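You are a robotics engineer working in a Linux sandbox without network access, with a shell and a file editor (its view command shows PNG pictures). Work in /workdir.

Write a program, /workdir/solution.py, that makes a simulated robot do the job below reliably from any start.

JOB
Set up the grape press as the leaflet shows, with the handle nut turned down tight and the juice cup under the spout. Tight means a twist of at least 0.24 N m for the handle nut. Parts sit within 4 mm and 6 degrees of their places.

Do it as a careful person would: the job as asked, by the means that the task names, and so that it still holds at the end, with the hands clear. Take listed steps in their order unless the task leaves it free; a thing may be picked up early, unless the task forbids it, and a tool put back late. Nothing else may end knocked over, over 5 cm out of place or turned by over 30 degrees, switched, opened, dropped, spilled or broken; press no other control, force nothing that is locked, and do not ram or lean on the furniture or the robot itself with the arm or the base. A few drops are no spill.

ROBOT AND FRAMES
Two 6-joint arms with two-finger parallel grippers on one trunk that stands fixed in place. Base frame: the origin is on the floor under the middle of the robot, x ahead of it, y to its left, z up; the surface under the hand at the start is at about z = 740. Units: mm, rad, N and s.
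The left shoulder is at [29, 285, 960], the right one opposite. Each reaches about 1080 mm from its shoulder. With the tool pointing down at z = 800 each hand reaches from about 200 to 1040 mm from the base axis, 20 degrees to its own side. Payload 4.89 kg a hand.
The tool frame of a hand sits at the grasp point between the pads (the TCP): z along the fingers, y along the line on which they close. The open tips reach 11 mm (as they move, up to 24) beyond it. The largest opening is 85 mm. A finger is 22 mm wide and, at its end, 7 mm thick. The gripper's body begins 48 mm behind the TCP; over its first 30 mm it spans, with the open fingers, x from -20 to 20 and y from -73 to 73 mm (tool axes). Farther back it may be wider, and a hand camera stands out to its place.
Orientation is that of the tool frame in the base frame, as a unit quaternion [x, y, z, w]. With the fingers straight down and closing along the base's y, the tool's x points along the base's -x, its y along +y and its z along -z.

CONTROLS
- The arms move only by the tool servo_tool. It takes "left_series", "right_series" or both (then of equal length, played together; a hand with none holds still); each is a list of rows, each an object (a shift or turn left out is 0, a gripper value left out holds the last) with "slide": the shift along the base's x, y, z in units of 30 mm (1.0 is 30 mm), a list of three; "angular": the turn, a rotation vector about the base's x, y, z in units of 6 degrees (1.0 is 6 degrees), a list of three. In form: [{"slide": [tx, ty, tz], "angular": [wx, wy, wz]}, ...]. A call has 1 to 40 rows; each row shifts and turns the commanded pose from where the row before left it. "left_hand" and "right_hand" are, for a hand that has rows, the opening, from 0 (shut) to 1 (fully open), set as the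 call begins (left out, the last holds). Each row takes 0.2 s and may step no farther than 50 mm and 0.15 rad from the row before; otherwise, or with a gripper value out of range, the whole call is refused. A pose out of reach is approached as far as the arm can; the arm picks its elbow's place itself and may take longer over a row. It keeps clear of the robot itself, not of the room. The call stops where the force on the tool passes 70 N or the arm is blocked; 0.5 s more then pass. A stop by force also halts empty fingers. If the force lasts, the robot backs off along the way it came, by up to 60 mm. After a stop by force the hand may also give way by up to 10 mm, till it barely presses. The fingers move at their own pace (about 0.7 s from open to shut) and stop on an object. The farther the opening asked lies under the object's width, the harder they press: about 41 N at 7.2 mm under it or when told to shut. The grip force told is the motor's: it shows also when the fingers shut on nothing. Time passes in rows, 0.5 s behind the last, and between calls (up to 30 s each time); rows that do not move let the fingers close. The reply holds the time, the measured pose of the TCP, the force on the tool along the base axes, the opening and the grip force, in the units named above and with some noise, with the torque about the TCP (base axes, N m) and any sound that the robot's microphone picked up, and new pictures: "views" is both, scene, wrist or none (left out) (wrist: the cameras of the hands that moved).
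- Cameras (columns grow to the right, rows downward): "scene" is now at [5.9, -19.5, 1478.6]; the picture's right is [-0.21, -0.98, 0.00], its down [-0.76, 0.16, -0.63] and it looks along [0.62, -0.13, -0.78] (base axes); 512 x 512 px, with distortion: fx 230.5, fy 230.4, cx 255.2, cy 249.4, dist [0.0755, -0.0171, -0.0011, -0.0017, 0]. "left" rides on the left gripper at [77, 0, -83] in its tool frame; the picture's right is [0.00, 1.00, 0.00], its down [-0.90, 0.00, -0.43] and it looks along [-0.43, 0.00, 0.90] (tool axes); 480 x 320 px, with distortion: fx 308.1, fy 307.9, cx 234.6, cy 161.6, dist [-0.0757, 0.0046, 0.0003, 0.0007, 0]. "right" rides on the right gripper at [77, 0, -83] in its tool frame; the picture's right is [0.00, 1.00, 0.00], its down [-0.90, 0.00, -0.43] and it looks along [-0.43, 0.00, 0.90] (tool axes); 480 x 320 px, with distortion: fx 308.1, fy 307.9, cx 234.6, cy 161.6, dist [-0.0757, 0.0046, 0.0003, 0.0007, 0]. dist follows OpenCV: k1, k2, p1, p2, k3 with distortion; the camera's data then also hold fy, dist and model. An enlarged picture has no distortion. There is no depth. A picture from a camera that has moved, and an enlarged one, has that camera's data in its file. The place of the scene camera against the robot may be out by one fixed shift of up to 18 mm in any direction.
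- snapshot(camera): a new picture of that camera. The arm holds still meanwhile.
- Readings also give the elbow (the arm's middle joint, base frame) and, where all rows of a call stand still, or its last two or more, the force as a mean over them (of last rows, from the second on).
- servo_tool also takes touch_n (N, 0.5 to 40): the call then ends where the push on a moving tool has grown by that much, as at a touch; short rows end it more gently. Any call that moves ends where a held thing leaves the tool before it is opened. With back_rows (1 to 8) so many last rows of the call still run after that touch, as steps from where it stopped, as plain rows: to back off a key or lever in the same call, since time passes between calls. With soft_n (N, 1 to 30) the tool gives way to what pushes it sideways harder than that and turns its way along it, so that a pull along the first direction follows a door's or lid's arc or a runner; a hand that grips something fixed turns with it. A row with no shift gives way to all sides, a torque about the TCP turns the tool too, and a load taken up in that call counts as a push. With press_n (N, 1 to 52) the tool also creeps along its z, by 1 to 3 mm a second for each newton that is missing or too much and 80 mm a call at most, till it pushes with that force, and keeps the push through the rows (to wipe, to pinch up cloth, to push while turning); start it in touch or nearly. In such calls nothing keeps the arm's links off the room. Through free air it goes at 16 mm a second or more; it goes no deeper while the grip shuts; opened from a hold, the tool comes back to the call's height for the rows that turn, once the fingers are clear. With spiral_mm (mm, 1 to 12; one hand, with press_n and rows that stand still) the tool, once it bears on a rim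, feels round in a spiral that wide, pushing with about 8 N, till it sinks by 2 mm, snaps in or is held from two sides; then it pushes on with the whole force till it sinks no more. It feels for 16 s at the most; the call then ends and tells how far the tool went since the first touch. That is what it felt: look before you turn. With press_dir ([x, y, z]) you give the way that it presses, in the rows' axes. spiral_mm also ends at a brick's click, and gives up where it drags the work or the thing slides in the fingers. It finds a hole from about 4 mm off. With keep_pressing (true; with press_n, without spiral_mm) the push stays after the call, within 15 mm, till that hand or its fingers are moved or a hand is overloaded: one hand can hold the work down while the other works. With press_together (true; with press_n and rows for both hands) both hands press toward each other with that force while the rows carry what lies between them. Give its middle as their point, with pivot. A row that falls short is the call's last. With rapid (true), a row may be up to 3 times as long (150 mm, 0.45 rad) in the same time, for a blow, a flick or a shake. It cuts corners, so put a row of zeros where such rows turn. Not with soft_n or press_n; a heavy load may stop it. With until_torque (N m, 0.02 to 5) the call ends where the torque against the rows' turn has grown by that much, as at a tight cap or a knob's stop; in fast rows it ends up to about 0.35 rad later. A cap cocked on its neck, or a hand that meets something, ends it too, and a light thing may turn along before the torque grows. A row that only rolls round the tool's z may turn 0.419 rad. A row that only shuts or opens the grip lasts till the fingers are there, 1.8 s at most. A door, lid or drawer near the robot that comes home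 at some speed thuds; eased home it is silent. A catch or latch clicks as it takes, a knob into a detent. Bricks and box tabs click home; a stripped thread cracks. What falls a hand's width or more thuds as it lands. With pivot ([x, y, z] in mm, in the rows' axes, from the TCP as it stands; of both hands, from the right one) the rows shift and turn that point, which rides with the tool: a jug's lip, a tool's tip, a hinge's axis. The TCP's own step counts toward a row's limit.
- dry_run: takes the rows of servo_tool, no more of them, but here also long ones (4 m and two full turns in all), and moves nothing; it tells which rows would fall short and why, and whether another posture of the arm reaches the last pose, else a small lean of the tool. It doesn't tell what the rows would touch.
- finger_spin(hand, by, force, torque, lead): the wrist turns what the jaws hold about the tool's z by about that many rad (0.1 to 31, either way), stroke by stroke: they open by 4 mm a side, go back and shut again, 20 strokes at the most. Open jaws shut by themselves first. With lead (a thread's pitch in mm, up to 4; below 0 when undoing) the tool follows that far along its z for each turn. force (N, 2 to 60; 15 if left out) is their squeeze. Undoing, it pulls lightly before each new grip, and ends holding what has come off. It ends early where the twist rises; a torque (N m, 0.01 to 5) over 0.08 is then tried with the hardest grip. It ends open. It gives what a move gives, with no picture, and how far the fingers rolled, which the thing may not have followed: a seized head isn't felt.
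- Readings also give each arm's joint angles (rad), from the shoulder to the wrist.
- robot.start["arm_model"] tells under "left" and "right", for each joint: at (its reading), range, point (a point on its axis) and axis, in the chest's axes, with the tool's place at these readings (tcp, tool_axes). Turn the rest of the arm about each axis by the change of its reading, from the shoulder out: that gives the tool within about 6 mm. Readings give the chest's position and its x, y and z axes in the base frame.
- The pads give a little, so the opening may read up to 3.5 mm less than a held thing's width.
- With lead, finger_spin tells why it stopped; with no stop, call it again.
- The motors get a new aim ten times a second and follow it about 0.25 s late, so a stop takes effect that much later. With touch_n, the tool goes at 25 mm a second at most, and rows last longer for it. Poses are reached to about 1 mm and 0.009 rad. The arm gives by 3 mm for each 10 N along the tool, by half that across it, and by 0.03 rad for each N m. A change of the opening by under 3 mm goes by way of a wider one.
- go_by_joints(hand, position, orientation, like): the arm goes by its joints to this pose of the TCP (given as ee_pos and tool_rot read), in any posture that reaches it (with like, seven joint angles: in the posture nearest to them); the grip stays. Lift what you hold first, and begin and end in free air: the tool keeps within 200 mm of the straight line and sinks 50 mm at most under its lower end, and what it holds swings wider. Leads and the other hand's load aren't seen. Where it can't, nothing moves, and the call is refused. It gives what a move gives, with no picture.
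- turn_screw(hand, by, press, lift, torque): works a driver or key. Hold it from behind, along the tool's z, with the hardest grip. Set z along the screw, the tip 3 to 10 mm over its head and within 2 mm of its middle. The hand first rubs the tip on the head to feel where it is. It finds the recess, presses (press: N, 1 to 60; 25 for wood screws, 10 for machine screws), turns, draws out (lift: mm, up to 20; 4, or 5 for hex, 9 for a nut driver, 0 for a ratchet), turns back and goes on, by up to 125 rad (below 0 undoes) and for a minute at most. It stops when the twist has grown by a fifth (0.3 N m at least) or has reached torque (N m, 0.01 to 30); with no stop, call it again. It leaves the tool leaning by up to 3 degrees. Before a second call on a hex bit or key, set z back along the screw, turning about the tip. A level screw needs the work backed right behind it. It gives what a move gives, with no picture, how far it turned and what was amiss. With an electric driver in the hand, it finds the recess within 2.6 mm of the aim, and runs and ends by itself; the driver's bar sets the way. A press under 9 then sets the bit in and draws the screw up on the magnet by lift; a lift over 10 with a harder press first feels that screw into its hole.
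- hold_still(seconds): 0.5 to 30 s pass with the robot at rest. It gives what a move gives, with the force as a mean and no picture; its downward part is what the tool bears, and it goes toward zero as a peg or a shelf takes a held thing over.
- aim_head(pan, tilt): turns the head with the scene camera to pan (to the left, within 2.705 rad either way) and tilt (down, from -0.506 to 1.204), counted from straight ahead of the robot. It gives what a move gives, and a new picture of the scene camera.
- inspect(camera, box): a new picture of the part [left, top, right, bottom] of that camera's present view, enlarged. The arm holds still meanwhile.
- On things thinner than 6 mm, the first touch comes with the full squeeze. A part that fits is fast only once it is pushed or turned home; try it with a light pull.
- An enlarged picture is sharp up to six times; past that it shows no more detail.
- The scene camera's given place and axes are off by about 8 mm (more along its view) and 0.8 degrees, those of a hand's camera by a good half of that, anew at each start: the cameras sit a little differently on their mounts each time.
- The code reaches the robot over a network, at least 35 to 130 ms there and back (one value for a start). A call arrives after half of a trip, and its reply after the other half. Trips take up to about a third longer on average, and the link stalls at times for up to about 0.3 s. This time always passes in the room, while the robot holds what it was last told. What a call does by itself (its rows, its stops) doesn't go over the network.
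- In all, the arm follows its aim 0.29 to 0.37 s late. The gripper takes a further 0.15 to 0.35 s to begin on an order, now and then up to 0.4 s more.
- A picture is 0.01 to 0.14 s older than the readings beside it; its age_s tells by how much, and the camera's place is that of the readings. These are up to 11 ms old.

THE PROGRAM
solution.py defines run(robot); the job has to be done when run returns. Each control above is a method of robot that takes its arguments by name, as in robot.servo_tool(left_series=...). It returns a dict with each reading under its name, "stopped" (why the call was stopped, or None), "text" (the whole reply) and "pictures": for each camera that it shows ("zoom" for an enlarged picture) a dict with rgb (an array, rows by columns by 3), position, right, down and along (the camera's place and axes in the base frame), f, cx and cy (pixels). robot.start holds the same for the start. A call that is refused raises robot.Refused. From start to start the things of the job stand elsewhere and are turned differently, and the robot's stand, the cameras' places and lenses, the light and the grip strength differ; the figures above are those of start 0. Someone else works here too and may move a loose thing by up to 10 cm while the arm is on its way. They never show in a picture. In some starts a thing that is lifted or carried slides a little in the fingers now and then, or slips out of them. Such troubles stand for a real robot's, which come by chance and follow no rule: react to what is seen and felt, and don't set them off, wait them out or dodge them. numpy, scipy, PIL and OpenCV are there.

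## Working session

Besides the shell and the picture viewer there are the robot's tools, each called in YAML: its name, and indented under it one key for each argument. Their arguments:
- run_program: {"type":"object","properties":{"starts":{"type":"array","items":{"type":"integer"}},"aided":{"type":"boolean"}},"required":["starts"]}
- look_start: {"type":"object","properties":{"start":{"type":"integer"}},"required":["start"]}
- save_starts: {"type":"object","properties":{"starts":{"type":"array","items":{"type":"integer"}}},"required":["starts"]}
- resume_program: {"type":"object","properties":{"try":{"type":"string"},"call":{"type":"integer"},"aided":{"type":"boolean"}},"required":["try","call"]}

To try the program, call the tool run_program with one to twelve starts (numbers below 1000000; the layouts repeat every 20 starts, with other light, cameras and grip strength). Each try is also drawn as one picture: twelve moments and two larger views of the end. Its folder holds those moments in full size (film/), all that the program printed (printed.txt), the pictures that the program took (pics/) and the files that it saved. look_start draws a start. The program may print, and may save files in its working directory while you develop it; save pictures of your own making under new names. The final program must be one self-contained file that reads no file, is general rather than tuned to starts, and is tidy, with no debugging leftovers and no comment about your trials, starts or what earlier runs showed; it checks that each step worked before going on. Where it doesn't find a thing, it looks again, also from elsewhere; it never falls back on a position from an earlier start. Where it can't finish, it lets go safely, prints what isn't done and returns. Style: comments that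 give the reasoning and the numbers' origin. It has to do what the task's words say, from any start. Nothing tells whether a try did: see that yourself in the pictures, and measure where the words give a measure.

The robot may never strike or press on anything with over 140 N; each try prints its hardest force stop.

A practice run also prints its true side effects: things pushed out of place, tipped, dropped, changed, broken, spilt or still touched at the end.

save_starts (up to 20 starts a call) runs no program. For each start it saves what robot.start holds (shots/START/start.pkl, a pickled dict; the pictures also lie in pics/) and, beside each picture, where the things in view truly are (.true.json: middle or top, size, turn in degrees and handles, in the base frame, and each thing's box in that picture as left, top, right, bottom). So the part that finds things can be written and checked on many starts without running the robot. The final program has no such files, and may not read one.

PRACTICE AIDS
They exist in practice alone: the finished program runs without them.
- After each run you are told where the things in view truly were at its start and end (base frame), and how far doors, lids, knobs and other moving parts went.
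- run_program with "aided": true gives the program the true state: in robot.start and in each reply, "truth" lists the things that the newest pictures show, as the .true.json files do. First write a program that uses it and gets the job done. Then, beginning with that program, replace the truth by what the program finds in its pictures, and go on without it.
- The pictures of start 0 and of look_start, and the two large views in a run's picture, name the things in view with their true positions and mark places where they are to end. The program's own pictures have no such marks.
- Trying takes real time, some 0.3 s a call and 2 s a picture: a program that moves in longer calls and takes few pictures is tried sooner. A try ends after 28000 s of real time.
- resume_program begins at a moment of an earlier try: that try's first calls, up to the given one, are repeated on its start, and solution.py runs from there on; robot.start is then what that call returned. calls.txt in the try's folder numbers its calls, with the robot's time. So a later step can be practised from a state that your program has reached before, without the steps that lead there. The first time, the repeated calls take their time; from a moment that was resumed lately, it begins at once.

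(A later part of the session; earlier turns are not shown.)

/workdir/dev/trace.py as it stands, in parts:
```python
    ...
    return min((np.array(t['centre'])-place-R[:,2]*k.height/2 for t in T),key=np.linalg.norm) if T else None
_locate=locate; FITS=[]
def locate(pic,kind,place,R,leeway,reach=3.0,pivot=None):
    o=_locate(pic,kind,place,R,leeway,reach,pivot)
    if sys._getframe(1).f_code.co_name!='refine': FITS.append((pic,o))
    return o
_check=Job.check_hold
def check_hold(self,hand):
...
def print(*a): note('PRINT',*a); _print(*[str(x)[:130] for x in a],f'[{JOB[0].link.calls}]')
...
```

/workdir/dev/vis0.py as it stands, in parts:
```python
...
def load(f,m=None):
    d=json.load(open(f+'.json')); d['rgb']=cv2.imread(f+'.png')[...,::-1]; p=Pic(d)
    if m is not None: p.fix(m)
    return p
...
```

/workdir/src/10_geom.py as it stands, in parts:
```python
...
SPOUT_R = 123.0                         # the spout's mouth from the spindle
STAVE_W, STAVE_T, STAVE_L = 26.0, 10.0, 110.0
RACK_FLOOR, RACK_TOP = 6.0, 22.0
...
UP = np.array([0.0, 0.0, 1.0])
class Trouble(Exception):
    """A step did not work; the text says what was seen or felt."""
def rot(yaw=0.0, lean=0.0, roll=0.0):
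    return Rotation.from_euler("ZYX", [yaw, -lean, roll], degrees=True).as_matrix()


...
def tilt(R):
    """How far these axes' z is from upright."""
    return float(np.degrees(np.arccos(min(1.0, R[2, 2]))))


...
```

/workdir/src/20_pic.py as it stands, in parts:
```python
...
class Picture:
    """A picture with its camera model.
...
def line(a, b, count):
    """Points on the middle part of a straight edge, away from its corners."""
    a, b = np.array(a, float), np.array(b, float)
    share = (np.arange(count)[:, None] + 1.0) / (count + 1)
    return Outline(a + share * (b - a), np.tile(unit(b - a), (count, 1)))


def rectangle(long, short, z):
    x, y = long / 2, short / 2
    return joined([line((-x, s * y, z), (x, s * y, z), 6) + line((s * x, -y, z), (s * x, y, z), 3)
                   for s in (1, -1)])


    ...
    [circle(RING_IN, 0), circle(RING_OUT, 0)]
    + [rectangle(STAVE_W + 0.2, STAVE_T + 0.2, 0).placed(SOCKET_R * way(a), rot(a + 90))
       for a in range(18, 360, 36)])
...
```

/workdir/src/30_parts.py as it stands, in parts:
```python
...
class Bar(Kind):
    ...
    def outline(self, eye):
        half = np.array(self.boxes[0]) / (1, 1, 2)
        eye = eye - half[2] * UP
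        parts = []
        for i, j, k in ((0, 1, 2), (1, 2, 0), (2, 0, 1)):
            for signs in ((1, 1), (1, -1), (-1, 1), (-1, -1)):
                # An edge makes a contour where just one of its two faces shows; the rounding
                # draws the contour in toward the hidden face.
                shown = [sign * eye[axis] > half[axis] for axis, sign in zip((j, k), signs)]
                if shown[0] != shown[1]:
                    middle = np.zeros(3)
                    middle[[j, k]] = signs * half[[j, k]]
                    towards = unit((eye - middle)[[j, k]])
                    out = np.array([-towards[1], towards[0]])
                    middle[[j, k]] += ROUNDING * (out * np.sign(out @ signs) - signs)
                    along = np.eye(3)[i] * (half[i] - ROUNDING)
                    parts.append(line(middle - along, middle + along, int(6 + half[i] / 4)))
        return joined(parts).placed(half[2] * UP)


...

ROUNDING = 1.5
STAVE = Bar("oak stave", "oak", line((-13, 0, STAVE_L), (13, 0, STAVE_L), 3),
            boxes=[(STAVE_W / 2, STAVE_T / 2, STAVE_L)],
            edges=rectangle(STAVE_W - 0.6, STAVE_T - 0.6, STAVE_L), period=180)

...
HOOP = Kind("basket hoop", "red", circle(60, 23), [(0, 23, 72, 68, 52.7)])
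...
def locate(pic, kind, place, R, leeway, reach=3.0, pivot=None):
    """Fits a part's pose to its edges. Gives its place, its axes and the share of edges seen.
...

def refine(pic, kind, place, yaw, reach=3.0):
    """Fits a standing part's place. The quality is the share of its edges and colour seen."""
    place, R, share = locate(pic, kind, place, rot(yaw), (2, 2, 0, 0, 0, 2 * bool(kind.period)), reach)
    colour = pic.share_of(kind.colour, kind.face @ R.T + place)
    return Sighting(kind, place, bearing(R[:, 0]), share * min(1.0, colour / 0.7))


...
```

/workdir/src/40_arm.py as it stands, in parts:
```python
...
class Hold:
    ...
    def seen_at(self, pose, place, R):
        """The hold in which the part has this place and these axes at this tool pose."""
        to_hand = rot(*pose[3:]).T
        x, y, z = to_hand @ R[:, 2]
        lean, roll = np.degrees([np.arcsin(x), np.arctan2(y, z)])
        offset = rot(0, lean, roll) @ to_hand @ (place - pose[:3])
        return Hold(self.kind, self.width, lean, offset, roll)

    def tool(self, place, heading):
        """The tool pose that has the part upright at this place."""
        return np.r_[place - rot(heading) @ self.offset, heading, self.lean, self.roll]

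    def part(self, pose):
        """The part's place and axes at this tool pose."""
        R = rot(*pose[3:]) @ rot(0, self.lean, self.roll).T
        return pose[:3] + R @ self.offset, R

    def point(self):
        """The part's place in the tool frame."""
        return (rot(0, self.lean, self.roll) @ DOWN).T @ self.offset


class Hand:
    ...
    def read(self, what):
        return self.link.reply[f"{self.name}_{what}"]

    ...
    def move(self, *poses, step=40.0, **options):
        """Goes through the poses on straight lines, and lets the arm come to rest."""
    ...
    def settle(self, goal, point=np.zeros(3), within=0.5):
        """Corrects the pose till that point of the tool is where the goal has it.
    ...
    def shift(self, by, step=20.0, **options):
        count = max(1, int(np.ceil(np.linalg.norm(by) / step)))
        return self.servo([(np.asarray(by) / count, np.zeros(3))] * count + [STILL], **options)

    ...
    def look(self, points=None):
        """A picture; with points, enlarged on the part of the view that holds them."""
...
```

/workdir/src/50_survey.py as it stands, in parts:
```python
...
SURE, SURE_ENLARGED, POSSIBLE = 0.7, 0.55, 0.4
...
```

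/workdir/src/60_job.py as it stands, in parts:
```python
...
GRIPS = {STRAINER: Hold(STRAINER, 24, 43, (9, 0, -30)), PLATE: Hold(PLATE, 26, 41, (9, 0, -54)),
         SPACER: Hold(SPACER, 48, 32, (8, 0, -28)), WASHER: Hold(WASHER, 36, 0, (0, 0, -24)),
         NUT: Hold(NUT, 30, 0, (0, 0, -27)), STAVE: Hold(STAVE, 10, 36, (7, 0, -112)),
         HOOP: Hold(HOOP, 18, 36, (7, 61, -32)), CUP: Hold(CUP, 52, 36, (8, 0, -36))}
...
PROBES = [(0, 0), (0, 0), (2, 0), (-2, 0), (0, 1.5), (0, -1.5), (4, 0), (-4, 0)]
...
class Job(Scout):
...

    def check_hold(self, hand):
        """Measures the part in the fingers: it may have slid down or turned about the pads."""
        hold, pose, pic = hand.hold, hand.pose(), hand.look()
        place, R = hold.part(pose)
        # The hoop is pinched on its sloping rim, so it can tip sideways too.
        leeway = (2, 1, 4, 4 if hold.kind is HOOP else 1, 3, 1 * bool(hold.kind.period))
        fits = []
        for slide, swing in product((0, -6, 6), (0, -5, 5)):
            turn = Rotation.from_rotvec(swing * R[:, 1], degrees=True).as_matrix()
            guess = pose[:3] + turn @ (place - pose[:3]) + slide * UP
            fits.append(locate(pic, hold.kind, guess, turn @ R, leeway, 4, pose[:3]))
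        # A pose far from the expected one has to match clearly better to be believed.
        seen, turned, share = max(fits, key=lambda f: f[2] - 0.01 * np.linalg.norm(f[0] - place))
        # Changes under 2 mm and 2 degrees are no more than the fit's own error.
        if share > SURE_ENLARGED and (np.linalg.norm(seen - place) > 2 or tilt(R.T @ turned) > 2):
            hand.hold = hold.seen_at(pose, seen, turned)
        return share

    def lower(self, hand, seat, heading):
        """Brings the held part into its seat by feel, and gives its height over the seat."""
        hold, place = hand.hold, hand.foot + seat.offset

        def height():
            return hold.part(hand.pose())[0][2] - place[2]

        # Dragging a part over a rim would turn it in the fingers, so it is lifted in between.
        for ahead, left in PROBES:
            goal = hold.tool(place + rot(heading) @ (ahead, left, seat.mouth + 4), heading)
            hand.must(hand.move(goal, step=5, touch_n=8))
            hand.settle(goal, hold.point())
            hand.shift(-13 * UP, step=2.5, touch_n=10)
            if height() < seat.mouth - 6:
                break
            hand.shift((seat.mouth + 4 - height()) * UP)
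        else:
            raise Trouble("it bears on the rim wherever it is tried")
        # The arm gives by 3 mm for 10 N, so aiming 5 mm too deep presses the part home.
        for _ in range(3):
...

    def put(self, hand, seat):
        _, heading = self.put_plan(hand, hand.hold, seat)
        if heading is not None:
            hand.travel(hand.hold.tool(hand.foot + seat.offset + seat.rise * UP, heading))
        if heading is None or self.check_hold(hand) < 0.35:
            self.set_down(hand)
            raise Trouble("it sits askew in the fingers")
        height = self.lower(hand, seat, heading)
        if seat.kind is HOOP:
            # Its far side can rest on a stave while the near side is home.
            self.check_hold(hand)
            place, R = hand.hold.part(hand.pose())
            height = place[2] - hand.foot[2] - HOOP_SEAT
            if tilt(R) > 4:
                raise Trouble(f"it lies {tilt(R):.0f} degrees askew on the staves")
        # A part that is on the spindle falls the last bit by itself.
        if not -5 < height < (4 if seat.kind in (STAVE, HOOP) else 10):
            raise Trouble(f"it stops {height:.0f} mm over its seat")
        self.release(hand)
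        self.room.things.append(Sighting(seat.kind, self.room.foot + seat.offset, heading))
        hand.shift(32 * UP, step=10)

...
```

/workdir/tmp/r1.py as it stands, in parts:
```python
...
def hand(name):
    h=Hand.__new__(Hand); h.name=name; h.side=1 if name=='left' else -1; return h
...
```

View /workdir/tmp/a.png

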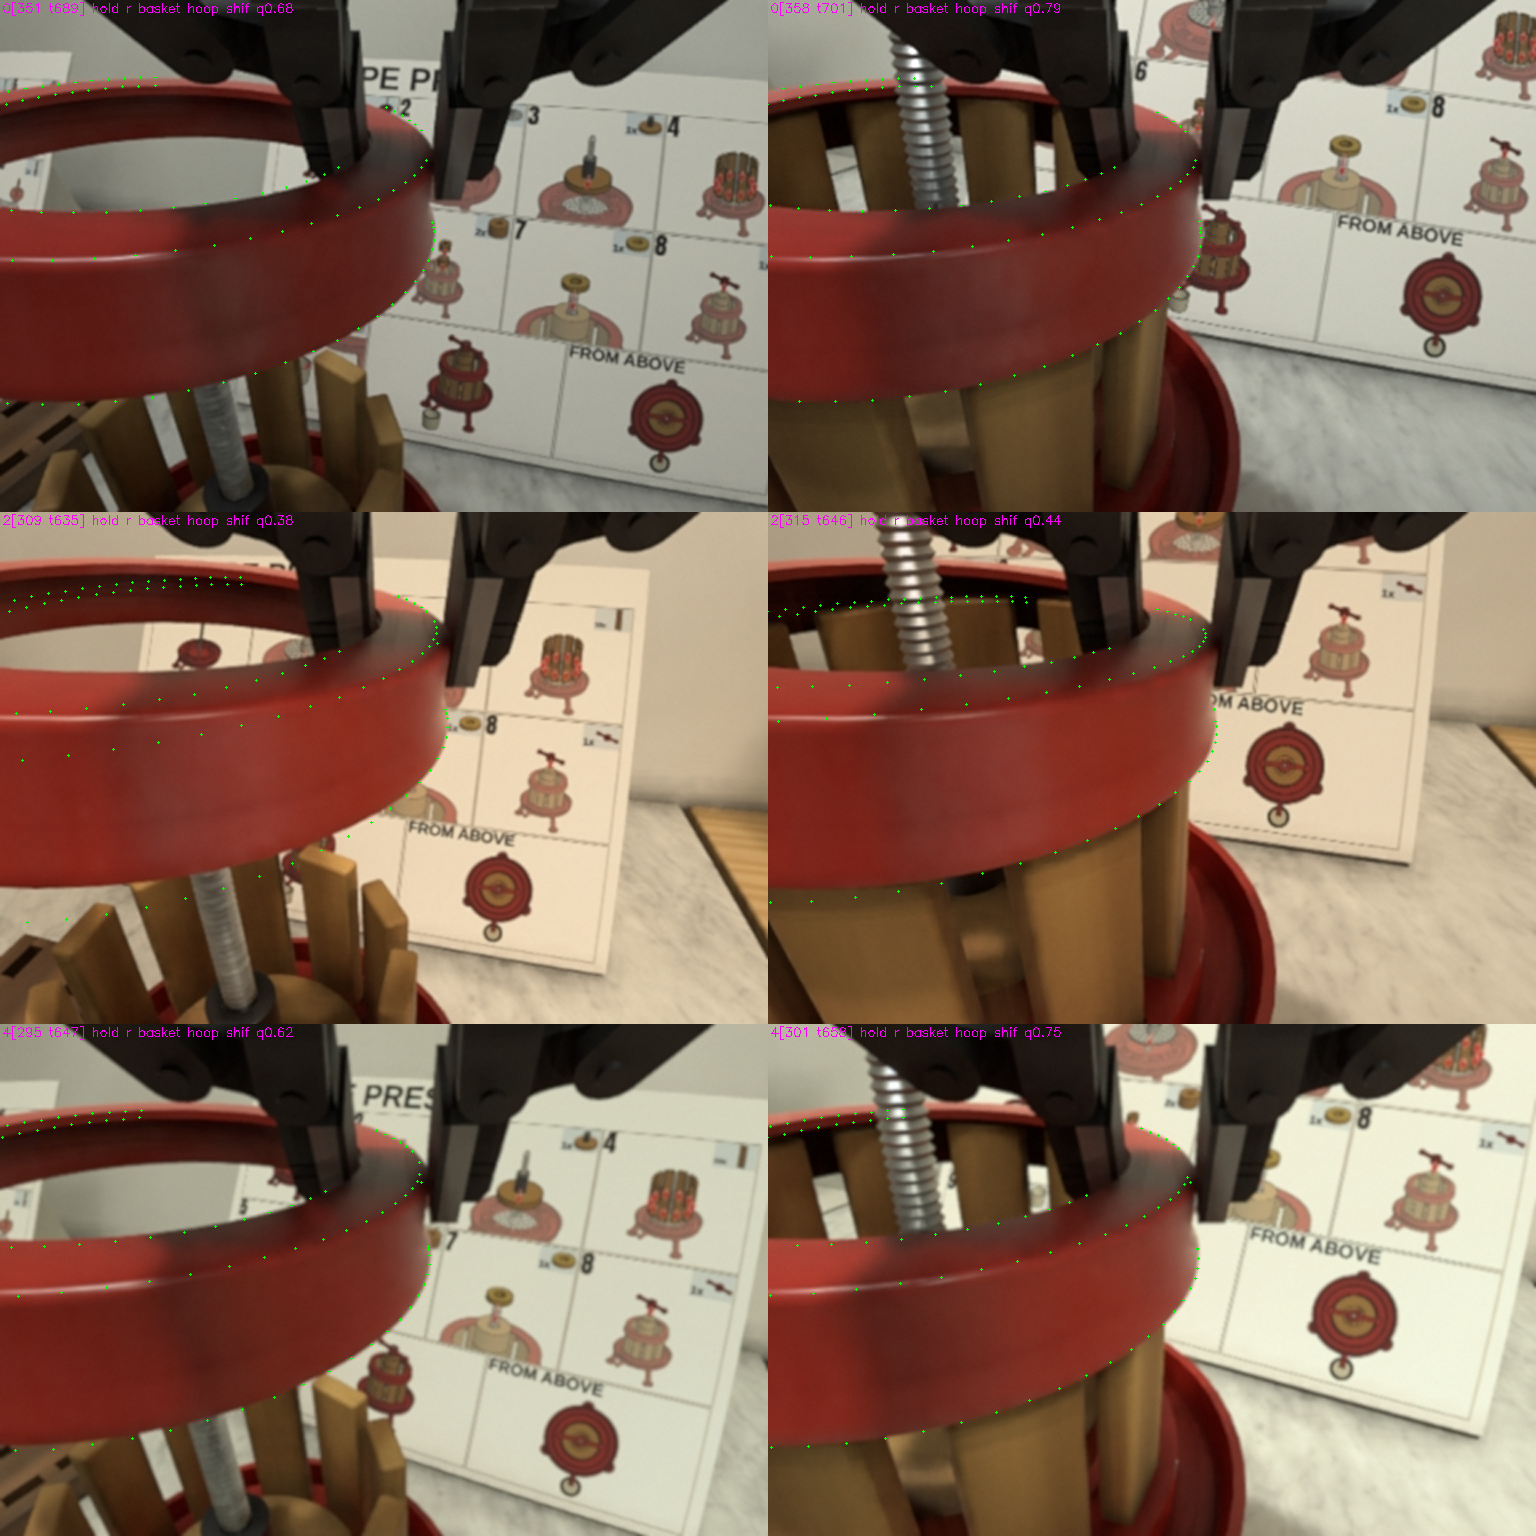

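```bash
cd /workdir && python - <<'EOF'
import re
p='src/30_parts.py'; s=open(p).read()
s=s.replace("ROUNDING = 1.5\n","ROUNDING = 2.5\n")
s=s.replace("""            boxes=[(STAVE_W / 2, STAVE_T / 2, STAVE_L)],
            edges=rectangle(STAVE_W - 0.6, STAVE_T - 0.6, STAVE_L), period=180)""","""            boxes=[(STAVE_W / 2, STAVE_T / 2, STAVE_L)],
            edges=rectangle(STAVE_W - 0.2, STAVE_T - 0.2, STAVE_L), period=180)""")
s=s.replace("""                    parts.append(line(middle - along, middle + along, int(6 + half[i] / 4)))""","""                    parts.append(line(middle - along, middle + along, int(10 + half[i] / 8)))""")
open(p,'w').write(s)
p='src/10_geom.py'; s=open(p).read()
s=s.replace("STAVE_W, STAVE_T, STAVE_L = 26.0, 10.0, 110.0","STAVE_W, STAVE_T, STAVE_L = 25.6, 9.6, 110.0")
open(p,'w').write(s)
p='src/20_pic.py'; s=open(p).read()
s=s.replace("rectangle(STAVE_W + 0.2, STAVE_T + 0.2, 0)","rectangle(STAVE_W + 0.6, STAVE_T + 0.6, 0)")
open(p,'w').write(s)
p='src/60_job.py'; s=open(p).read()
a=s.index("    def check_hold"); b=s.index("    def put(self")
s=s[:a]+'''    def check_hold(self, hand):
        """Measures the part in the fingers, and gives the share of its edges that show."""
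        hold, pose = hand.hold, hand.pose()
        place, R = hold.part(pose)
        seen, turned, share = locate_held(hand.look(), hold.kind, place, R, pose[:3])
        # Changes under 2 mm and 2 degrees are no more than the fit's own error.
        if share > SURE_ENLARGED and (np.linalg.norm(seen - place) > 2 or tilt(R.T @ turned) > 2):
            hand.hold = hold.seen_at(pose, seen, turned)
        return share

    def lower(self, hand, seat, heading):
        """Brings the held part into its seat by feel, and gives its height over the seat."""
        hold, place, over = hand.hold, hand.foot + seat.offset, seat.mouth + 4

        def height():
            return hold.part(hand.pose())[0][2] - place[2]

        # Dragging a part over a rim would turn it in the fingers, so it is lifted in between.
        for ahead, left in PROBES:
            goal = hold.tool(place + rot(heading) @ (ahead, left, over), heading)
            if not hand.move(goal, step=5, touch_n=8):
                hand.settle(goal, hold.point())
                hand.shift((seat.mouth - 13 - over) * UP, step=2.5, touch_n=10)
            if height() < seat.mouth - 10:
                break
            hand.shift(5 * UP)
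            over = height()
        else:
            raise Trouble(f"it bears on something {over - 5:.0f} mm over its seat")
        # The arm gives by 3 mm for 10 N, so aiming 5 mm too deep presses the part home.
        for _ in range(3):
            hand.shift(-(height() + 5) * UP, step=4, touch_n=12)
            if height() < 3:
                break
        return height()

'''+s[b:]
s=s.replace("if not -5 < height < (4 if","if not -8 < height < (4 if")
open(p,'w').write(s)
p='src/30_parts.py'; s=open(p).read()
s=s.replace('''def refine(pic''','''def locate_held(pic, kind, place, R, tcp):
    """As locate, for a part in the fingers: it may have slid down or swung about the pads."""
    # The hoop is pinched on its sloping rim, which tips it sideways by some 5 degrees.
    rolls = (0, 6, -6) if kind is HOOP else (0,)
    leeway = (2, 1, 4, 4 if kind is HOOP else 1, 2, 1 * bool(kind.period))
    fits = []
    for slide, roll, swing in product((0, -5, -10, 5), rolls, (0, -5, 5)):
        turn = Rotation.from_rotvec(R @ (roll, swing, 0), degrees=True).as_matrix()
        guess = tcp + turn @ (place - tcp) + slide * UP
        fits.append(locate(pic, kind, guess, turn @ R, leeway, 4, tcp))

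    # From one view a swing with a slide looks much like no change. A part hangs under the pads
    # and seldom swings, so such a pose has to match clearly better to be believed.
    def belief(found):
        seen, turned, share = found
        swing = np.degrees(abs(turned[:, 2] @ R[:, 0]))
        return share - 0.005 * np.linalg.norm(seen - place) - 0.03 * swing

    return max(fits, key=belief)


def refine(pic''')
open(p,'w').write(s)
EOF
cat > tmp/h4.py <<'EOF'
exec(open('/workdir/dev/lib.py').read())
import re,time
KINDS={k.name:k for k in GRIPS}
for d in sorted(glob.glob('/workdir/runs/'+sys.argv[1])):
    for t,k in pickle.load(open(d+'/log.pkl','rb')):
        if '] hold' in t and re.search(sys.argv[2],t):
            p=Picture(k['pic']); p.balls=k['balls']; kind=KINDS[k['kind']]; t0=time.time()
            pl,R2,q=locate_held(p,kind,k['place0'],k['R0'],k['pivot']); R=k['R0']
            m=re.search(r'truth \[(.*)\]',t); e=''
            if m: e=np.array(m.group(1).split(),float)+k['place']+k['R'][:,2]*kind.height/2-pl-R2[:,2]*kind.height/2
            print(d[-6:],t[:6],kind.name[:9],'shift',np.round(R.T@(pl-k['place0']),1),'turn',np.round(Rotation.from_matrix(R.T@R2).as_rotvec(degrees=True),1),f'q {q:.2f} (was {k["q"]:.2f})',e if isinstance(e,str) else np.round(e,1),f'{time.time()-t0:.1f}s')
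EOF
python tmp/h4.py '020_*' .
```

```text
start0 [57 t1 strainer  shift [-1.2  0.5  0.1] turn [-0.   0.8 -0. ] q 0.64 (was 0.66) [ 0.4  0.  -0.6] 0.1s
start0 [87 t1 pressing  shift [-0.  -0.   0.3] turn [-0.3  0.6  0. ] q 0.88 (was 0.88) [-1.5 -0.8 -0.4] 0.1s
start0 [103 t oak stave shift [-0.   0.6  0.2] turn [ 0.1 -0.2 -0.1] q 0.98 (was 0.98) [-0.9 -0.1 -0.8] 0.1s
start0 [121 t oak stave shift [-0.3 -0.1  0.1] turn [ 0.  -0.1 -0.1] q 1.00 (was 0.95) [-0.4 -0.2 -1.1] 0.1s
start0 [144 t oak stave shift [ 0.7 -0.  -0.1] turn [-0.2 -0.5 -0. ] q 0.91 (was 0.88) [-0.8 -0.2 -0.4] 0.1s
start0 [160 t oak stave shift [ 1.2  0.  -1.9] turn [ 0.  -0.7  0.1] q 1.00 (was 1.00) [-0.8 -0.4 -1. ] 0.1s
start0 [181 t oak stave shift [ 0.   0.4 -0.1] turn [ 0.3 -0.  -0. ] q 0.93 (was 1.00) [ 0.2  0.6 -0.6] 0.1s
start0 [203 t oak stave shift [-2.6 -0.5  0.9] turn [-0.2  0.8  0. ] q 0.98 (was 0.95) [-0.3  2.   4.4] 0.1s
start0 [213 t oak stave shift [-1.9 -0.  -5.3] turn [-0.   0.4 -0. ] q 0.91 (was 1.00) [-1.3  3.  10.7] 0.1s
start0 [241 t oak stave shift [ 2.5  0.5 -2.6] turn [ 0.3 -2.1  0. ] q 0.98 (was 0.98) [-0.2  1.2  2. ] 0.1s
start0 [252 t oak stave shift [-0.2 -0.5 -4.4] turn [-0.2 -0.1 -0. ] q 0.84 (was 0.93) [-1.1  4.  11.3] 0.1s
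start0 [273 t oak stave shift [ 0.2 -0.3 -0. ] turn [ 0.1 -0.2  0. ] q 1.00 (was 1.00) [0.4 0.5 0.1] 0.1s
start0 [291 t oak stave shift [ 0.2  0.1 -0. ] turn [ 0.2 -0.1  0.1] q 0.89 (was 0.90) [ 1.3  0.9 -0.7] 0.1s
start0 [309 t oak stave shift [0.3 0.1 0.1] turn [ 0.3 -0.1 -0. ] q 0.95 (was 0.93) [ 0.8  0.7 -0.6] 0.1s
start0 [328 t oak stave shift [ 1.8 -0.2 -3.6] turn [ 0.1 -0.8  0.1] q 0.98 (was 1.00) [0.5 0.8 0. ] 0.1s
start0 [351 t basket ho shift [2.7 1.4 3.9] turn [3.7 0.4 0. ] q 0.84 (was 0.68) [-2.3 -1.6  1.6] 0.3s
start0 [358 t basket ho shift [ 0.7  0.  -0.3] turn [0.9 0.4 0. ] q 0.81 (was 0.79) [-2.3 -1.2 -0.5] 0.3s
start0 [369 t oak space shift [ 1.3  0.1 -0.9] turn [-0.   0.4  0. ] q 0.97 (was 0.97) [-2.  -0.5  0.1] 0.1s
start0 [388 t oak space shift [ 1.4 -0.1 -0.7] turn [-0.1  0.1  0. ] q 0.99 (was 0.99) [-2.5 -0.9  0.2] 0.1s
start0 [408 t thrust wa shift [-0.6  0.   0.4] turn [0.2 2.3 0. ] q 0.81 (was 0.84) [-1.   0.3 -0.8] 0.0s
start0 [424 t handle nu shift [-0.   0.1 -1. ] turn [-0.1 -0.4 -0. ] q 0.80 (was 0.80)  0.1s
start2 [53 t1 strainer  shift [ 1.4 -0.9 -0.1] turn [-0.4  0.2  0. ] q 0.83 (was 0.85) [ 0.8  1.1 -0.8] 0.1s
start2 [67 t1 pressing  shift [-0. -1. -0.] turn [ 0.1 -0.  -0. ] q 0.81 (was 0.80) [ 0.6  0.6 -0.7] 0.1s
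start2 [87 t2 oak stave shift [ 0.2 -0.4 -0. ] turn [-0.2 -0.2 -0. ] q 0.98 (was 0.93) [-0.6  1.  -0.5] 0.1s
start2 [103 t oak stave shift [ 1.  -0.5  0. ] turn [-0.3 -0.5 -0. ] q 1.00 (was 0.98) [-0.2  0.9 -0.9] 0.1s
start2 [126 t oak stave shift [-0.7 -0.4  1.1] turn [ 0.2  0.3 -0.1] q 0.98 (was 0.98) [ 1.3 -1.1 -1.8] 0.1s
start2 [140 t oak stave shift [-0.8 -0.1 -6.9] turn [ 0. -0.  0.] q 0.96 (was 0.98) [-0.6  3.8 12.8] 0.1s
start2 [164 t oak stave shift [-0.1 -0.  -0.2] turn [ 0.1 -0.2  0. ] q 0.83 (was 0.88) [-1.1  0.4 -0.2] 0.1s
start2 [181 t oak stave shift [ 0.4  0.2 -0.2] turn [ 0.3 -0.4  0. ] q 0.98 (was 0.93) [ 0.5  0.8 -0.3] 0.1s
start2 [196 t oak stave shift [-0.9  0.2 -3.3] turn [0.1 0.2 0. ] q 0.90 (was 0.94) [ 1.4  1.9 -1.1] 0.1s
start2 [214 t oak stave shift [ 0.6 -0.5 -0.1] turn [ 0.1 -0.3 -0. ] q 0.95 (was 0.98) [ 0.6  0.2 -0.6] 0.1s
start2 [226 t oak stave shift [-1.9 -0.1 -4.2] turn [-0.   0.4 -0. ] q 0.93 (was 1.00) [0.1 3.2 9.2] 0.1s
start2 [254 t oak stave shift [-0.6 -0.7 -0. ] turn [ 0.1  0.2 -0.6] q 0.96 (was 0.98) [ 0.9  0.8 -0.9] 0.1s
start2 [271 t oak stave shift [ 0.2 -1.2  0.2] turn [-0.2 -0.1 -0.8] q 0.98 (was 1.00) [ 1.   1.2 -1.2] 0.1s
start2 [291 t oak stave shift [ 0.1 -0.7 -0.1] turn [ 0.1 -0.1 -0.5] q 0.98 (was 1.00) [ 1.7  0.3 -1.1] 0.1s
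start2 [309 t basket ho shift [1.3 1.4 7.2] turn [ 6.  -0.1 -0. ] q 0.80 (was 0.38) [-0.9  0.   0.2] 0.3s
start2 [315 t basket ho shift [0.4 1.2 7.3] turn [ 6.1 -0.  -0. ] q 0.74 (was 0.44) [-0.7  0.4 -0.1] 0.4s
start2 [325 t oak space shift [ 1.2 -0.3 -0.4] turn [ 0.1  0.2 -0. ] q 0.93 (was 0.93) [-2.1  1.2  0.4] 0.1s
start2 [341 t oak space shift [ 3.2 -0.8 -0.4] turn [ 0.2 -0.4  0. ] q 0.95 (was 0.94) [-0.2  1.9 -0.1] 0.1s
start2 [361 t thrust wa shift [ 0.3 -0.6 -0.9] turn [-0.2  1.8 -0. ] q 0.91 (was 0.89) [-1.3  0.8  0.7] 0.1s
start2 [382 t handle nu shift [ 0.  -0.2 -0.6] turn [-0.2  0.1  0.1] q 0.79 (was 0.79)  0.1s
start4 [55 t1 strainer  shift [ 0.  -0.5 -0.2] turn [-0.2  0.4 -0. ] q 0.73 (was 0.75) [-1.   1.4  0. ] 0.1s
start4 [69 t1 pressing  shift [-0.2 -0.3  0.4] turn [ 0.3 -0.1 -0. ] q 0.81 (was 0.81) [-0.8  0.7 -0.7] 0.1s
start4 [85 t2 oak stave shift [-2.8  0.  -0.1] turn [-0.   1.3 -0.1] q 0.89 (was 0.91) [-0.3  0.3 -1. ] 0.1s
start4 [103 t oak stave shift [ 0.2  0.3 -0.3] turn [ 0.  -0.2  0. ] q 0.96 (was 0.95) [-0.5 -0.6 -0.3] 0.1s
start4 [117 t oak stave shift [ 0.3 -0.2 -0.4] turn [-0.1 -0.4  0. ] q 0.93 (was 0.95) [-0.4 -0.3 -0.2] 0.1s
start4 [131 t oak stave shift [ 0.5  0.3 -0.5] turn [ 0.1 -0.2 -0. ] q 1.00 (was 1.00) [-0.3 -0.6 -0.2] 0.1s
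start4 [145 t oak stave shift [ 1.1 -0.6 -2.3] turn [-0.3 -0.6  0. ] q 0.87 (was 0.89) [-0.8 -1.6  1.2] 0.1s
start4 [165 t oak stave shift [ 0.3  1.1 -0.3] turn [ 0.5 -0.1 -0. ] q 0.95 (was 0.95) [-1.3 -0.  -0.5] 0.1s
start4 [188 t oak stave shift [ 0.  -0.3 -0.3] turn [-0.3  0.1 -0. ] q 1.00 (was 1.00) [-1.2 -0.4 -0.3] 0.1s
start4 [210 t oak stave shift [ 0.3  0.5 -0.1] turn [0.1 0.  0. ] q 1.00 (was 0.95) [-1.3 -0.8  0. ] 0.1s
start4 [224 t oak stave shift [-5.4 -0.2  2.3] turn [-0.2  2.2  0. ] q 1.00 (was 1.00) [-1.3  0.1  3.8] 0.1s
start4 [264 t oak stave shift [0.7 0.3 0.2] turn [-0.  -0.3 -0. ] q 0.98 (was 1.00) [-0.9 -0.5 -0.5] 0.1s
start4 [280 t oak stave shift [ 0.7  0.5 -0. ] turn [ 0.3 -0.3  0. ] q 0.98 (was 0.93) [-0.2  0.4 -0.3] 0.1s
start4 [295 t basket ho shift [2.9 1.6 3.3] turn [ 4.3 -0.4 -0. ] q 0.81 (was 0.62) [-1.6 -2.   0.6] 0.3s
start4 [301 t basket ho shift [-0.2 -0.1  2.1] turn [ 1.5 -0.1 -0. ] q 0.81 (was 0.75) [-1.3 -1.7 -0.3] 0.3s
start4 [312 t oak space shift [ 1.5  0.2 -0.4] turn [-0.1  0.1 -0. ] q 0.92 (was 0.93) [-1.8 -1.4  0.1] 0.1s
start4 [325 t oak space shift [ 0.9  0.4 -0.2] turn [ 0.2  0.3 -0. ] q 0.91 (was 0.89) [-1.6 -0.9 -0.6] 0.1s
start4 [340 t thrust wa shift [-0.6  0.3  0.6] turn [ 0.1  3.1 -0. ] q 0.91 (was 0.93) [-0.3 -0.6 -1.1] 0.0s
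start4 [354 t handle nu shift [ 0.5  0.4 -1. ] turn [ 0.1 -0.   0.1] q 0.80 (was 0.81)  0.1s
```

```bash
cd /workdir && python - <<'EOF'
p='src/30_parts.py'; s=open(p).read()
s=s.replace("product((0, -5, -10, 5), rolls","product((0, -5, -10), rolls")
open(p,'w').write(s)
p='src/60_job.py'; s=open(p).read()
s=s.replace("""        place, R = hold.part(pose)
        seen, turned, share = locate_held(hand.look(), hold.kind, place, R, pose[:3])
""","""        seen, turned, share = locate_held(hand.look(), hold.kind, *GRIPS[hold.kind].part(pose),
                                          pose[:3])
        place, R = hold.part(pose)
""")
open(p,'w').write(s)
p='dev/trace.py'; s=open(p).read()
s=s.replace("""_locate=locate; FITS=[]
def locate(pic,kind,place,R,leeway,reach=3.0,pivot=None):
    o=_locate(pic,kind,place,R,leeway,reach,pivot)
    if sys._getframe(1).f_code.co_name!='refine': FITS.append((pic,o))
    return o
""","""_locate=locate_held; FITS=[]
def locate_held(pic,*a):
    o=_locate(pic,*a); FITS.append((pic,o))
    return o
""")
open(p,'w').write(s)
EOF
cat src/*.py dev/trace.py > solution.py && python -c "import ast;ast.parse(open('solution.py').read())"
```

```text
(no output)
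```

run_program:
  starts: [1,3,5,7,10,13]
  aided: true

```text
start 1: the program ran to its end; ended at 1131 s after 510 calls; force stops 0; side effects: none; picture: runs/021_start1/film.png
truly, at the start (base frame, mm): strainer disc middle [604.0, 145.0, 752.0], turned -153.0 degrees; pressing plate middle [658.0, -289.0, 771.0], turned -162.0 degrees; oak spacer middle [597.0, 33.0, 755.0], turned 86.0 degrees; oak spacer middle [591.0, -61.0, 755.0], turned -63.0 degrees; thrust washer middle [536.0, -143.0, 744.0], turned -21.0 degrees; oak stave middle [708.0, 114.0, 801.0], turned -170.0 degrees; oak stave middle [748.0, 121.0, 801.0], turned -170.0 degrees; oak stave middle [787.0, 128.0, 801.0], turned -170.0 degrees; oak stave middle [826.0, 135.0, 801.0], turned -170.0 degrees; oak stave middle [866.0, 141.0, 801.0], turned -170.0 degrees; oak stave middle [717.0, 63.0, 801.0], turned -170.0 degrees; oak stave middle [756.0, 70.0, 801.0], turned -170.0 degrees; oak stave middle [796.0, 77.0, 801.0], turned -170.0 degrees; oak stave middle [835.0, 83.0, 801.0], turned -170.0 degrees; oak stave middle [875.0, 90.0, 801.0], turned -170.0 degrees; basket hoop middle [812.0, -323.0, 751.0], turned 88.0 degrees
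truly, at the end (base frame, mm): strainer disc middle [781.0, -90.0, 812.0], turned -167.0 degrees; pressing plate middle [779.0, -90.0, 855.0], turned -152.0 degrees; oak spacer middle [780.0, -90.0, 931.0], turned 76.0 degrees; oak spacer middle [781.0, -89.0, 901.0], turned -63.0 degrees; oak stave middle [815.0, -137.0, 855.0], turned -144.0 degrees; oak stave middle [724.0, -71.0, 855.0], turned -108.0 degrees; oak stave middle [780.0, -149.0, 855.0], turned 180.0 degrees; oak stave middle [724.0, -108.0, 855.0], turned 108.0 degrees; oak stave middle [746.0, -137.0, 855.0], turned 144.0 degrees; oak stave middle [836.0, -108.0, 855.0], turned -108.0 degrees; oak stave middle [836.0, -71.0, 855.0], turned 108.0 degrees; oak stave middle [745.0, -42.0, 855.0], turned -144.0 degrees; oak stave middle [815.0, -42.0, 855.0], turned 144.0 degrees; basket hoop middle [779.0, -90.0, 901.0], turned 102.0 degrees; juice cup middle [654.0, -90.0, 761.0], turned -161.0 degrees; handle nut middle [780.0, -90.0, 965.0], turned -17.0 degrees
strainer disc: the hand met something 11 mm over it [48]
strainer disc: it is not where it was seen [51]
The handle nut holds 0.63 N m. [489]
The press is set up. [509]

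start 3: the program ran to its end; ended at 1039 s after 471 calls; force stops 0; side effects: none; picture: runs/021_start3/film.png
truly, at the start (base frame, mm): strainer disc middle [469.0, 17.0, 752.0], turned -142.0 degrees; pressing plate middle [540.0, -433.0, 771.0], turned -92.0 degrees; oak spacer middle [707.0, 98.0, 755.0], turned 153.0 degrees; oak spacer middle [454.0, -136.0, 755.0], turned 25.0 degrees; thrust washer middle [454.0, -228.0, 744.0], turned 125.0 degrees; oak stave middle [613.0, 1.0, 801.0], turned -174.0 degrees; oak stave middle [653.0, 6.0, 801.0], turned -174.0 degrees; oak stave middle [692.0, 10.0, 801.0], turned -174.0 degrees; oak stave middle [732.0, 14.0, 801.0], turned -174.0 degrees; oak stave middle [772.0, 19.0, 801.0], turned -174.0 degrees; oak stave middle [618.0, -50.0, 801.0], turned -174.0 degrees; oak stave middle [658.0, -46.0, 801.0], turned -174.0 degrees; oak stave middle [698.0, -42.0, 801.0], turned -174.0 degrees; oak stave middle [738.0, -37.0, 801.0], turned -174.0 degrees; oak stave middle [778.0, -33.0, 801.0], turned -174.0 degrees; basket hoop middle [706.0, -421.0, 751.0], turned 87.0 degrees
truly, at the end (base frame, mm): strainer disc middle [680.0, -190.0, 812.0], turned -155.0 degrees; pressing plate middle [679.0, -190.0, 855.0], turned -65.0 degrees; oak spacer middle [679.0, -190.0, 931.0], turned 152.0 degrees; oak spacer middle [680.0, -190.0, 901.0], turned 15.0 degrees; thrust washer middle [680.0, -190.0, 950.0], turned 125.0 degrees; oak stave middle [624.0, -208.0, 855.0], turned 108.0 degrees; oak stave middle [736.0, -208.0, 855.0], turned -108.0 degrees; oak stave middle [646.0, -238.0, 855.0], turned 144.0 degrees; oak stave middle [714.0, -143.0, 855.0], turned 144.0 degrees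; oak stave middle [680.0, -249.0, 855.0], turned 180.0 degrees; oak stave middle [736.0, -172.0, 855.0], turned 108.0 degrees; oak stave middle [624.0, -172.0, 855.0], turned -108.0 degrees; oak stave middle [715.0, -238.0, 855.0], turned -144.0 degrees; oak stave middle [645.0, -142.0, 855.0], turned -144.0 degrees; oak stave middle [680.0, -131.0, 855.0], turned 180.0 degrees; basket hoop middle [679.0, -191.0, 901.0], turned 104.0 degrees
The handle nut holds 0.65 N m. [451]
The press is set up. [470]

start 5: the program ran to its end; ended at 894 s after 462 calls; force stops 0; side effects: none; picture: runs/021_start5/film.png
truly, at the start (base frame, mm): strainer disc middle [634.0, 219.0, 752.0], turned 103.0 degrees; pressing plate middle [705.0, -265.0, 771.0], turned 90.0 degrees; oak spacer middle [629.0, 115.0, 755.0], turned 72.0 degrees; oak spacer middle [608.0, -10.0, 755.0], turned 155.0 degrees; thrust washer middle [626.0, -82.0, 744.0], turned 147.0 degrees; oak stave middle [750.0, 213.0, 801.0], turned 168.0 degrees; oak stave middle [789.0, 205.0, 801.0], turned 168.0 degrees; oak stave middle [828.0, 196.0, 801.0], turned 168.0 degrees; oak stave middle [867.0, 188.0, 801.0], turned 168.0 degrees; oak stave middle [906.0, 180.0, 801.0], turned 168.0 degrees; oak stave middle [739.0, 162.0, 801.0], turned 168.0 degrees; oak stave middle [778.0, 154.0, 801.0], turned 168.0 degrees; oak stave middle [817.0, 145.0, 801.0], turned 168.0 degrees; oak stave middle [856.0, 137.0, 801.0], turned 168.0 degrees; oak stave middle [895.0, 129.0, 801.0], turned 168.0 degrees; basket hoop middle [863.0, -245.0, 751.0], turned 108.0 degrees
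truly, at the end (base frame, mm): strainer disc middle [830.0, -41.0, 812.0], turned 92.0 degrees; pressing plate middle [781.0, -167.0, 796.0], turned 142.0 degrees; oak spacer middle [629.0, 115.0, 755.0], turned 72.0 degrees; oak spacer middle [608.0, -10.0, 755.0], turned 155.0 degrees; thrust washer middle [626.0, -82.0, 744.0], turned 147.0 degrees; oak stave middle [750.0, 213.0, 801.0], turned 168.0 degrees; oak stave middle [789.0, 205.0, 801.0], turned 168.0 degrees; oak stave middle [828.0, 196.0, 801.0], turned 168.0 degrees; oak stave middle [867.0, 188.0, 801.0], turned 168.0 degrees; oak stave middle [906.0, 180.0, 801.0], turned 168.0 degrees; oak stave middle [739.0, 162.0, 801.0], turned 168.0 degrees; oak stave middle [778.0, 154.0, 801.0], turned 168.0 degrees; oak stave middle [817.0, 145.0, 801.0], turned 168.0 degrees; oak stave middle [856.0, 137.0, 801.0], turned 168.0 degrees; oak stave middle [895.0, 129.0, 801.0], turned 168.0 degrees; basket hoop middle [863.0, -245.0, 751.0], turned 108.0 degrees
pressing plate: the fingers have closed on less than they held [74]
pressing plate: not found: pressing plate [130]
pressing plate: not found: pressing plate [185]
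pressing plate: not found: pressing plate [240]
pressing plate: not found: pressing plate [295]
pressing plate: not found: pressing plate [350]
pressing plate: not found: pressing plate [405]
pressing plate: not found: pressing plate [460]
Stopped: 8 tries with the pressing plate failed. Not done: pressing plate, staves, hoop, spacers, washer, handle nut, cup. [461]

start 7: the program ran to its end; ended at 1126 s after 514 calls; force stops 0; side effects: none; picture: runs/021_start7/film.png
truly, at the start (base frame, mm): strainer disc middle [590.0, 104.0, 752.0], turned 77.0 degrees; pressing plate middle [659.0, -381.0, 771.0], turned 98.0 degrees; oak spacer middle [611.0, -64.0, 755.0], turned 96.0 degrees; oak spacer middle [542.0, -77.0, 755.0], turned -91.0 degrees; thrust washer middle [598.0, -193.0, 744.0], turned 112.0 degrees; oak stave middle [702.0, 125.0, 801.0], turned -163.0 degrees; oak stave middle [740.0, 136.0, 801.0], turned -163.0 degrees; oak stave middle [778.0, 148.0, 801.0], turned -163.0 degrees; oak stave middle [816.0, 159.0, 801.0], turned -163.0 degrees; oak stave middle [855.0, 171.0, 801.0], turned -163.0 degrees; oak stave middle [716.0, 75.0, 801.0], turned -163.0 degrees; oak stave middle [755.0, 86.0, 801.0], turned -163.0 degrees; oak stave middle [793.0, 98.0, 801.0], turned -163.0 degrees; oak stave middle [831.0, 109.0, 801.0], turned -163.0 degrees; oak stave middle [870.0, 121.0, 801.0], turned -163.0 degrees; basket hoop middle [845.0, -355.0, 751.0], turned 92.0 degrees
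truly, at the end (base frame, mm): strainer disc middle [780.0, -141.0, 812.0], turned 67.0 degrees; pressing plate middle [779.0, -140.0, 855.0], turned 118.0 degrees; oak spacer middle [781.0, -140.0, 931.0], turned 86.0 degrees; oak spacer middle [780.0, -140.0, 901.0], turned -101.0 degrees; oak stave middle [815.0, -187.0, 855.0], turned -144.0 degrees; oak stave middle [780.0, -199.0, 855.0], turned -180.0 degrees; oak stave middle [724.0, -122.0, 855.0], turned -108.0 degrees; oak stave middle [724.0, -158.0, 855.0], turned 108.0 degrees; oak stave middle [815.0, -92.0, 855.0], turned 144.0 degrees; oak stave middle [836.0, -158.0, 855.0], turned -108.0 degrees; oak stave middle [836.0, -122.0, 855.0], turned 108.0 degrees; oak stave middle [745.0, -92.0, 855.0], turned -144.0 degrees; oak stave middle [780.0, -81.0, 855.0], turned 180.0 degrees; oak stave middle [745.0, -188.0, 855.0], turned 144.0 degrees; basket hoop middle [779.0, -140.0, 901.0], turned 98.0 degrees; juice cup middle [655.0, -140.0, 761.0], turned 92.0 degrees
oak stave: it bears on something 6 mm over its seat [255]
The handle nut holds 0.65 N m. [496]
The press is set up. [513]

start 10: the program ran to its end; ended at 874 s after 452 calls; force stops 0; side effects: none; picture: runs/021_start10/film.png
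truly, at the start (base frame, mm): strainer disc middle [598.0, 152.0, 752.0], turned -101.0 degrees; pressing plate middle [648.0, -320.0, 771.0], turned 175.0 degrees; oak spacer middle [865.0, 245.0, 755.0], turned 120.0 degrees; oak spacer middle [614.0, -58.0, 755.0], turned 90.0 degrees; thrust washer middle [538.0, -355.0, 744.0], turned 117.0 degrees; oak stave middle [695.0, 151.0, 801.0], turned -180.0 degrees; oak stave middle [735.0, 151.0, 801.0], turned -180.0 degrees; oak stave middle [775.0, 151.0, 801.0], turned -180.0 degrees; oak stave middle [815.0, 151.0, 801.0], turned -180.0 degrees; oak stave middle [855.0, 151.0, 801.0], turned -180.0 degrees; oak stave middle [695.0, 99.0, 801.0], turned -180.0 degrees; oak stave middle [735.0, 99.0, 801.0], turned -180.0 degrees; oak stave middle [775.0, 99.0, 801.0], turned -180.0 degrees; oak stave middle [815.0, 99.0, 801.0], turned -180.0 degrees; oak stave middle [855.0, 99.0, 801.0], turned -180.0 degrees; basket hoop middle [804.0, -371.0, 751.0], turned 175.0 degrees
truly, at the end (base frame, mm): pressing plate middle [780.0, -90.0, 855.0], turned -175.0 degrees; oak spacer middle [865.0, 245.0, 755.0], turned 120.0 degrees; oak spacer middle [614.0, -58.0, 755.0], turned 90.0 degrees; thrust washer middle [538.0, -355.0, 744.0], turned 117.0 degrees; oak stave middle [815.0, -138.0, 855.0], turned -144.0 degrees; oak stave middle [724.0, -72.0, 855.0], turned -108.0 degrees; oak stave middle [780.0, -149.0, 855.0], turned -180.0 degrees; oak stave middle [745.0, -42.0, 855.0], turned -144.0 degrees; oak stave middle [855.0, 154.0, 801.0], turned 179.0 degrees; oak stave middle [836.0, -108.0, 855.0], turned -108.0 degrees; oak stave middle [836.0, -72.0, 855.0], turned 108.0 degrees; oak stave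 middle [724.0, -108.0, 855.0], turned 108.0 degrees; oak stave middle [814.0, 99.0, 801.0], turned 179.0 degrees; oak stave middle [780.0, -31.0, 855.0], turned -180.0 degrees; basket hoop middle [804.0, -371.0, 751.0], turned 175.0 degrees; juice cup middle [765.0, -237.0, 761.0], turned 77.0 degrees
oak stave: it bears on something 11 mm over its seat [153]
oak stave: it bears on something 15 mm over its seat [249]
oak stave: it bears on something 7 mm over its seat [293]
oak stave: it bears on something 7 mm over its seat [347]
oak stave: it sits askew in the fingers [393]
oak stave: it is not where it was seen [398]
oak stave: it is not where it was seen [441]
oak stave: no hand has room to take it there [445]
oak stave: no hand has room to take it there [446]
oak stave: no hand has room to take it there [447]
oak stave: no hand has room to take it there [448]
oak stave: no hand has room to take it there [449]
oak stave: no hand has room to take it there [450]
oak stave: no hand has room to take it there [451]
Stopped: 8 tries with the oak stave failed. Not done: staves, hoop, spacers, washer, handle nut, cup. [452]
The hand could not be taken away: the right arm has no clear way to [ 420. -520. 1100.]. [452]

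start 13: the program ran to its end; ended at 783 s after 396 calls; force stops 0; side effects: none; picture: runs/021_start13/film.png
truly, at the start (base frame, mm): strainer disc middle [616.0, 216.0, 752.0], turned 134.0 degrees; pressing plate middle [714.0, -206.0, 771.0], turned 84.0 degrees; oak spacer middle [854.0, 352.0, 755.0], turned -110.0 degrees; oak spacer middle [585.0, 59.0, 755.0], turned -151.0 degrees; thrust washer middle [616.0, -37.0, 744.0], turned 45.0 degrees; oak stave middle [726.0, 265.0, 801.0], turned 175.0 degrees; oak stave middle [766.0, 261.0, 801.0], turned 175.0 degrees; oak stave middle [806.0, 257.0, 801.0], turned 175.0 degrees; oak stave middle [846.0, 253.0, 801.0], turned 175.0 degrees; oak stave middle [886.0, 249.0, 801.0], turned 175.0 degrees; oak stave middle [721.0, 213.0, 801.0], turned 175.0 degrees; oak stave middle [761.0, 209.0, 801.0], turned 175.0 degrees; oak stave middle [801.0, 205.0, 801.0], turned 175.0 degrees; oak stave middle [841.0, 201.0, 801.0], turned 175.0 degrees; oak stave middle [881.0, 198.0, 801.0], turned 175.0 degrees; basket hoop middle [865.0, -189.0, 751.0], turned 81.0 degrees
truly, at the end (base frame, mm): pressing plate middle [830.0, 9.0, 855.0], turned 110.0 degrees; oak spacer middle [830.0, 10.0, 931.0], turned -133.0 degrees; oak spacer middle [830.0, 10.0, 901.0], turned -161.0 degrees; thrust washer middle [616.0, -37.0, 744.0], turned 45.0 degrees; oak stave middle [864.0, -38.0, 855.0], turned -144.0 degrees; oak stave middle [886.0, 28.0, 855.0], turned 108.0 degrees; oak stave middle [774.0, -8.0, 855.0], turned 108.0 degrees; oak stave middle [830.0, -49.0, 855.0], turned 180.0 degrees; oak stave middle [795.0, -38.0, 855.0], turned 144.0 degrees; oak stave middle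 [886.0, -8.0, 855.0], turned -108.0 degrees; oak stave middle [774.0, 28.0, 855.0], turned -108.0 degrees; oak stave middle [796.0, 58.0, 855.0], turned -144.0 degrees; oak stave middle [865.0, 58.0, 855.0], turned 144.0 degrees; basket hoop middle [830.0, 8.0, 901.0], turned 84.0 degrees; juice cup middle [685.0, -56.0, 761.0], turned 95.0 degrees; handle nut middle [629.0, -168.0, 751.0], turned -93.0 degrees
basket hoop: the fingers have closed on less than they held [317]
oak spacer: the fingers have closed on less than they held [369]
thrust washer: no hand has room to take it there [387]
thrust washer: no hand has room to take it there [388]
thrust washer: no hand has room to take it there [389]
thrust washer: no hand has room to take it there [390]
thrust washer: no hand has room to take it there [391]
thrust washer: no hand has room to take it there [392]
thrust washer: no hand has room to take it there [393]
thrust washer: no hand has room to take it there [394]
Stopped: 8 tries with the thrust washer failed. Not done: washer, handle nut, cup. [395]
```

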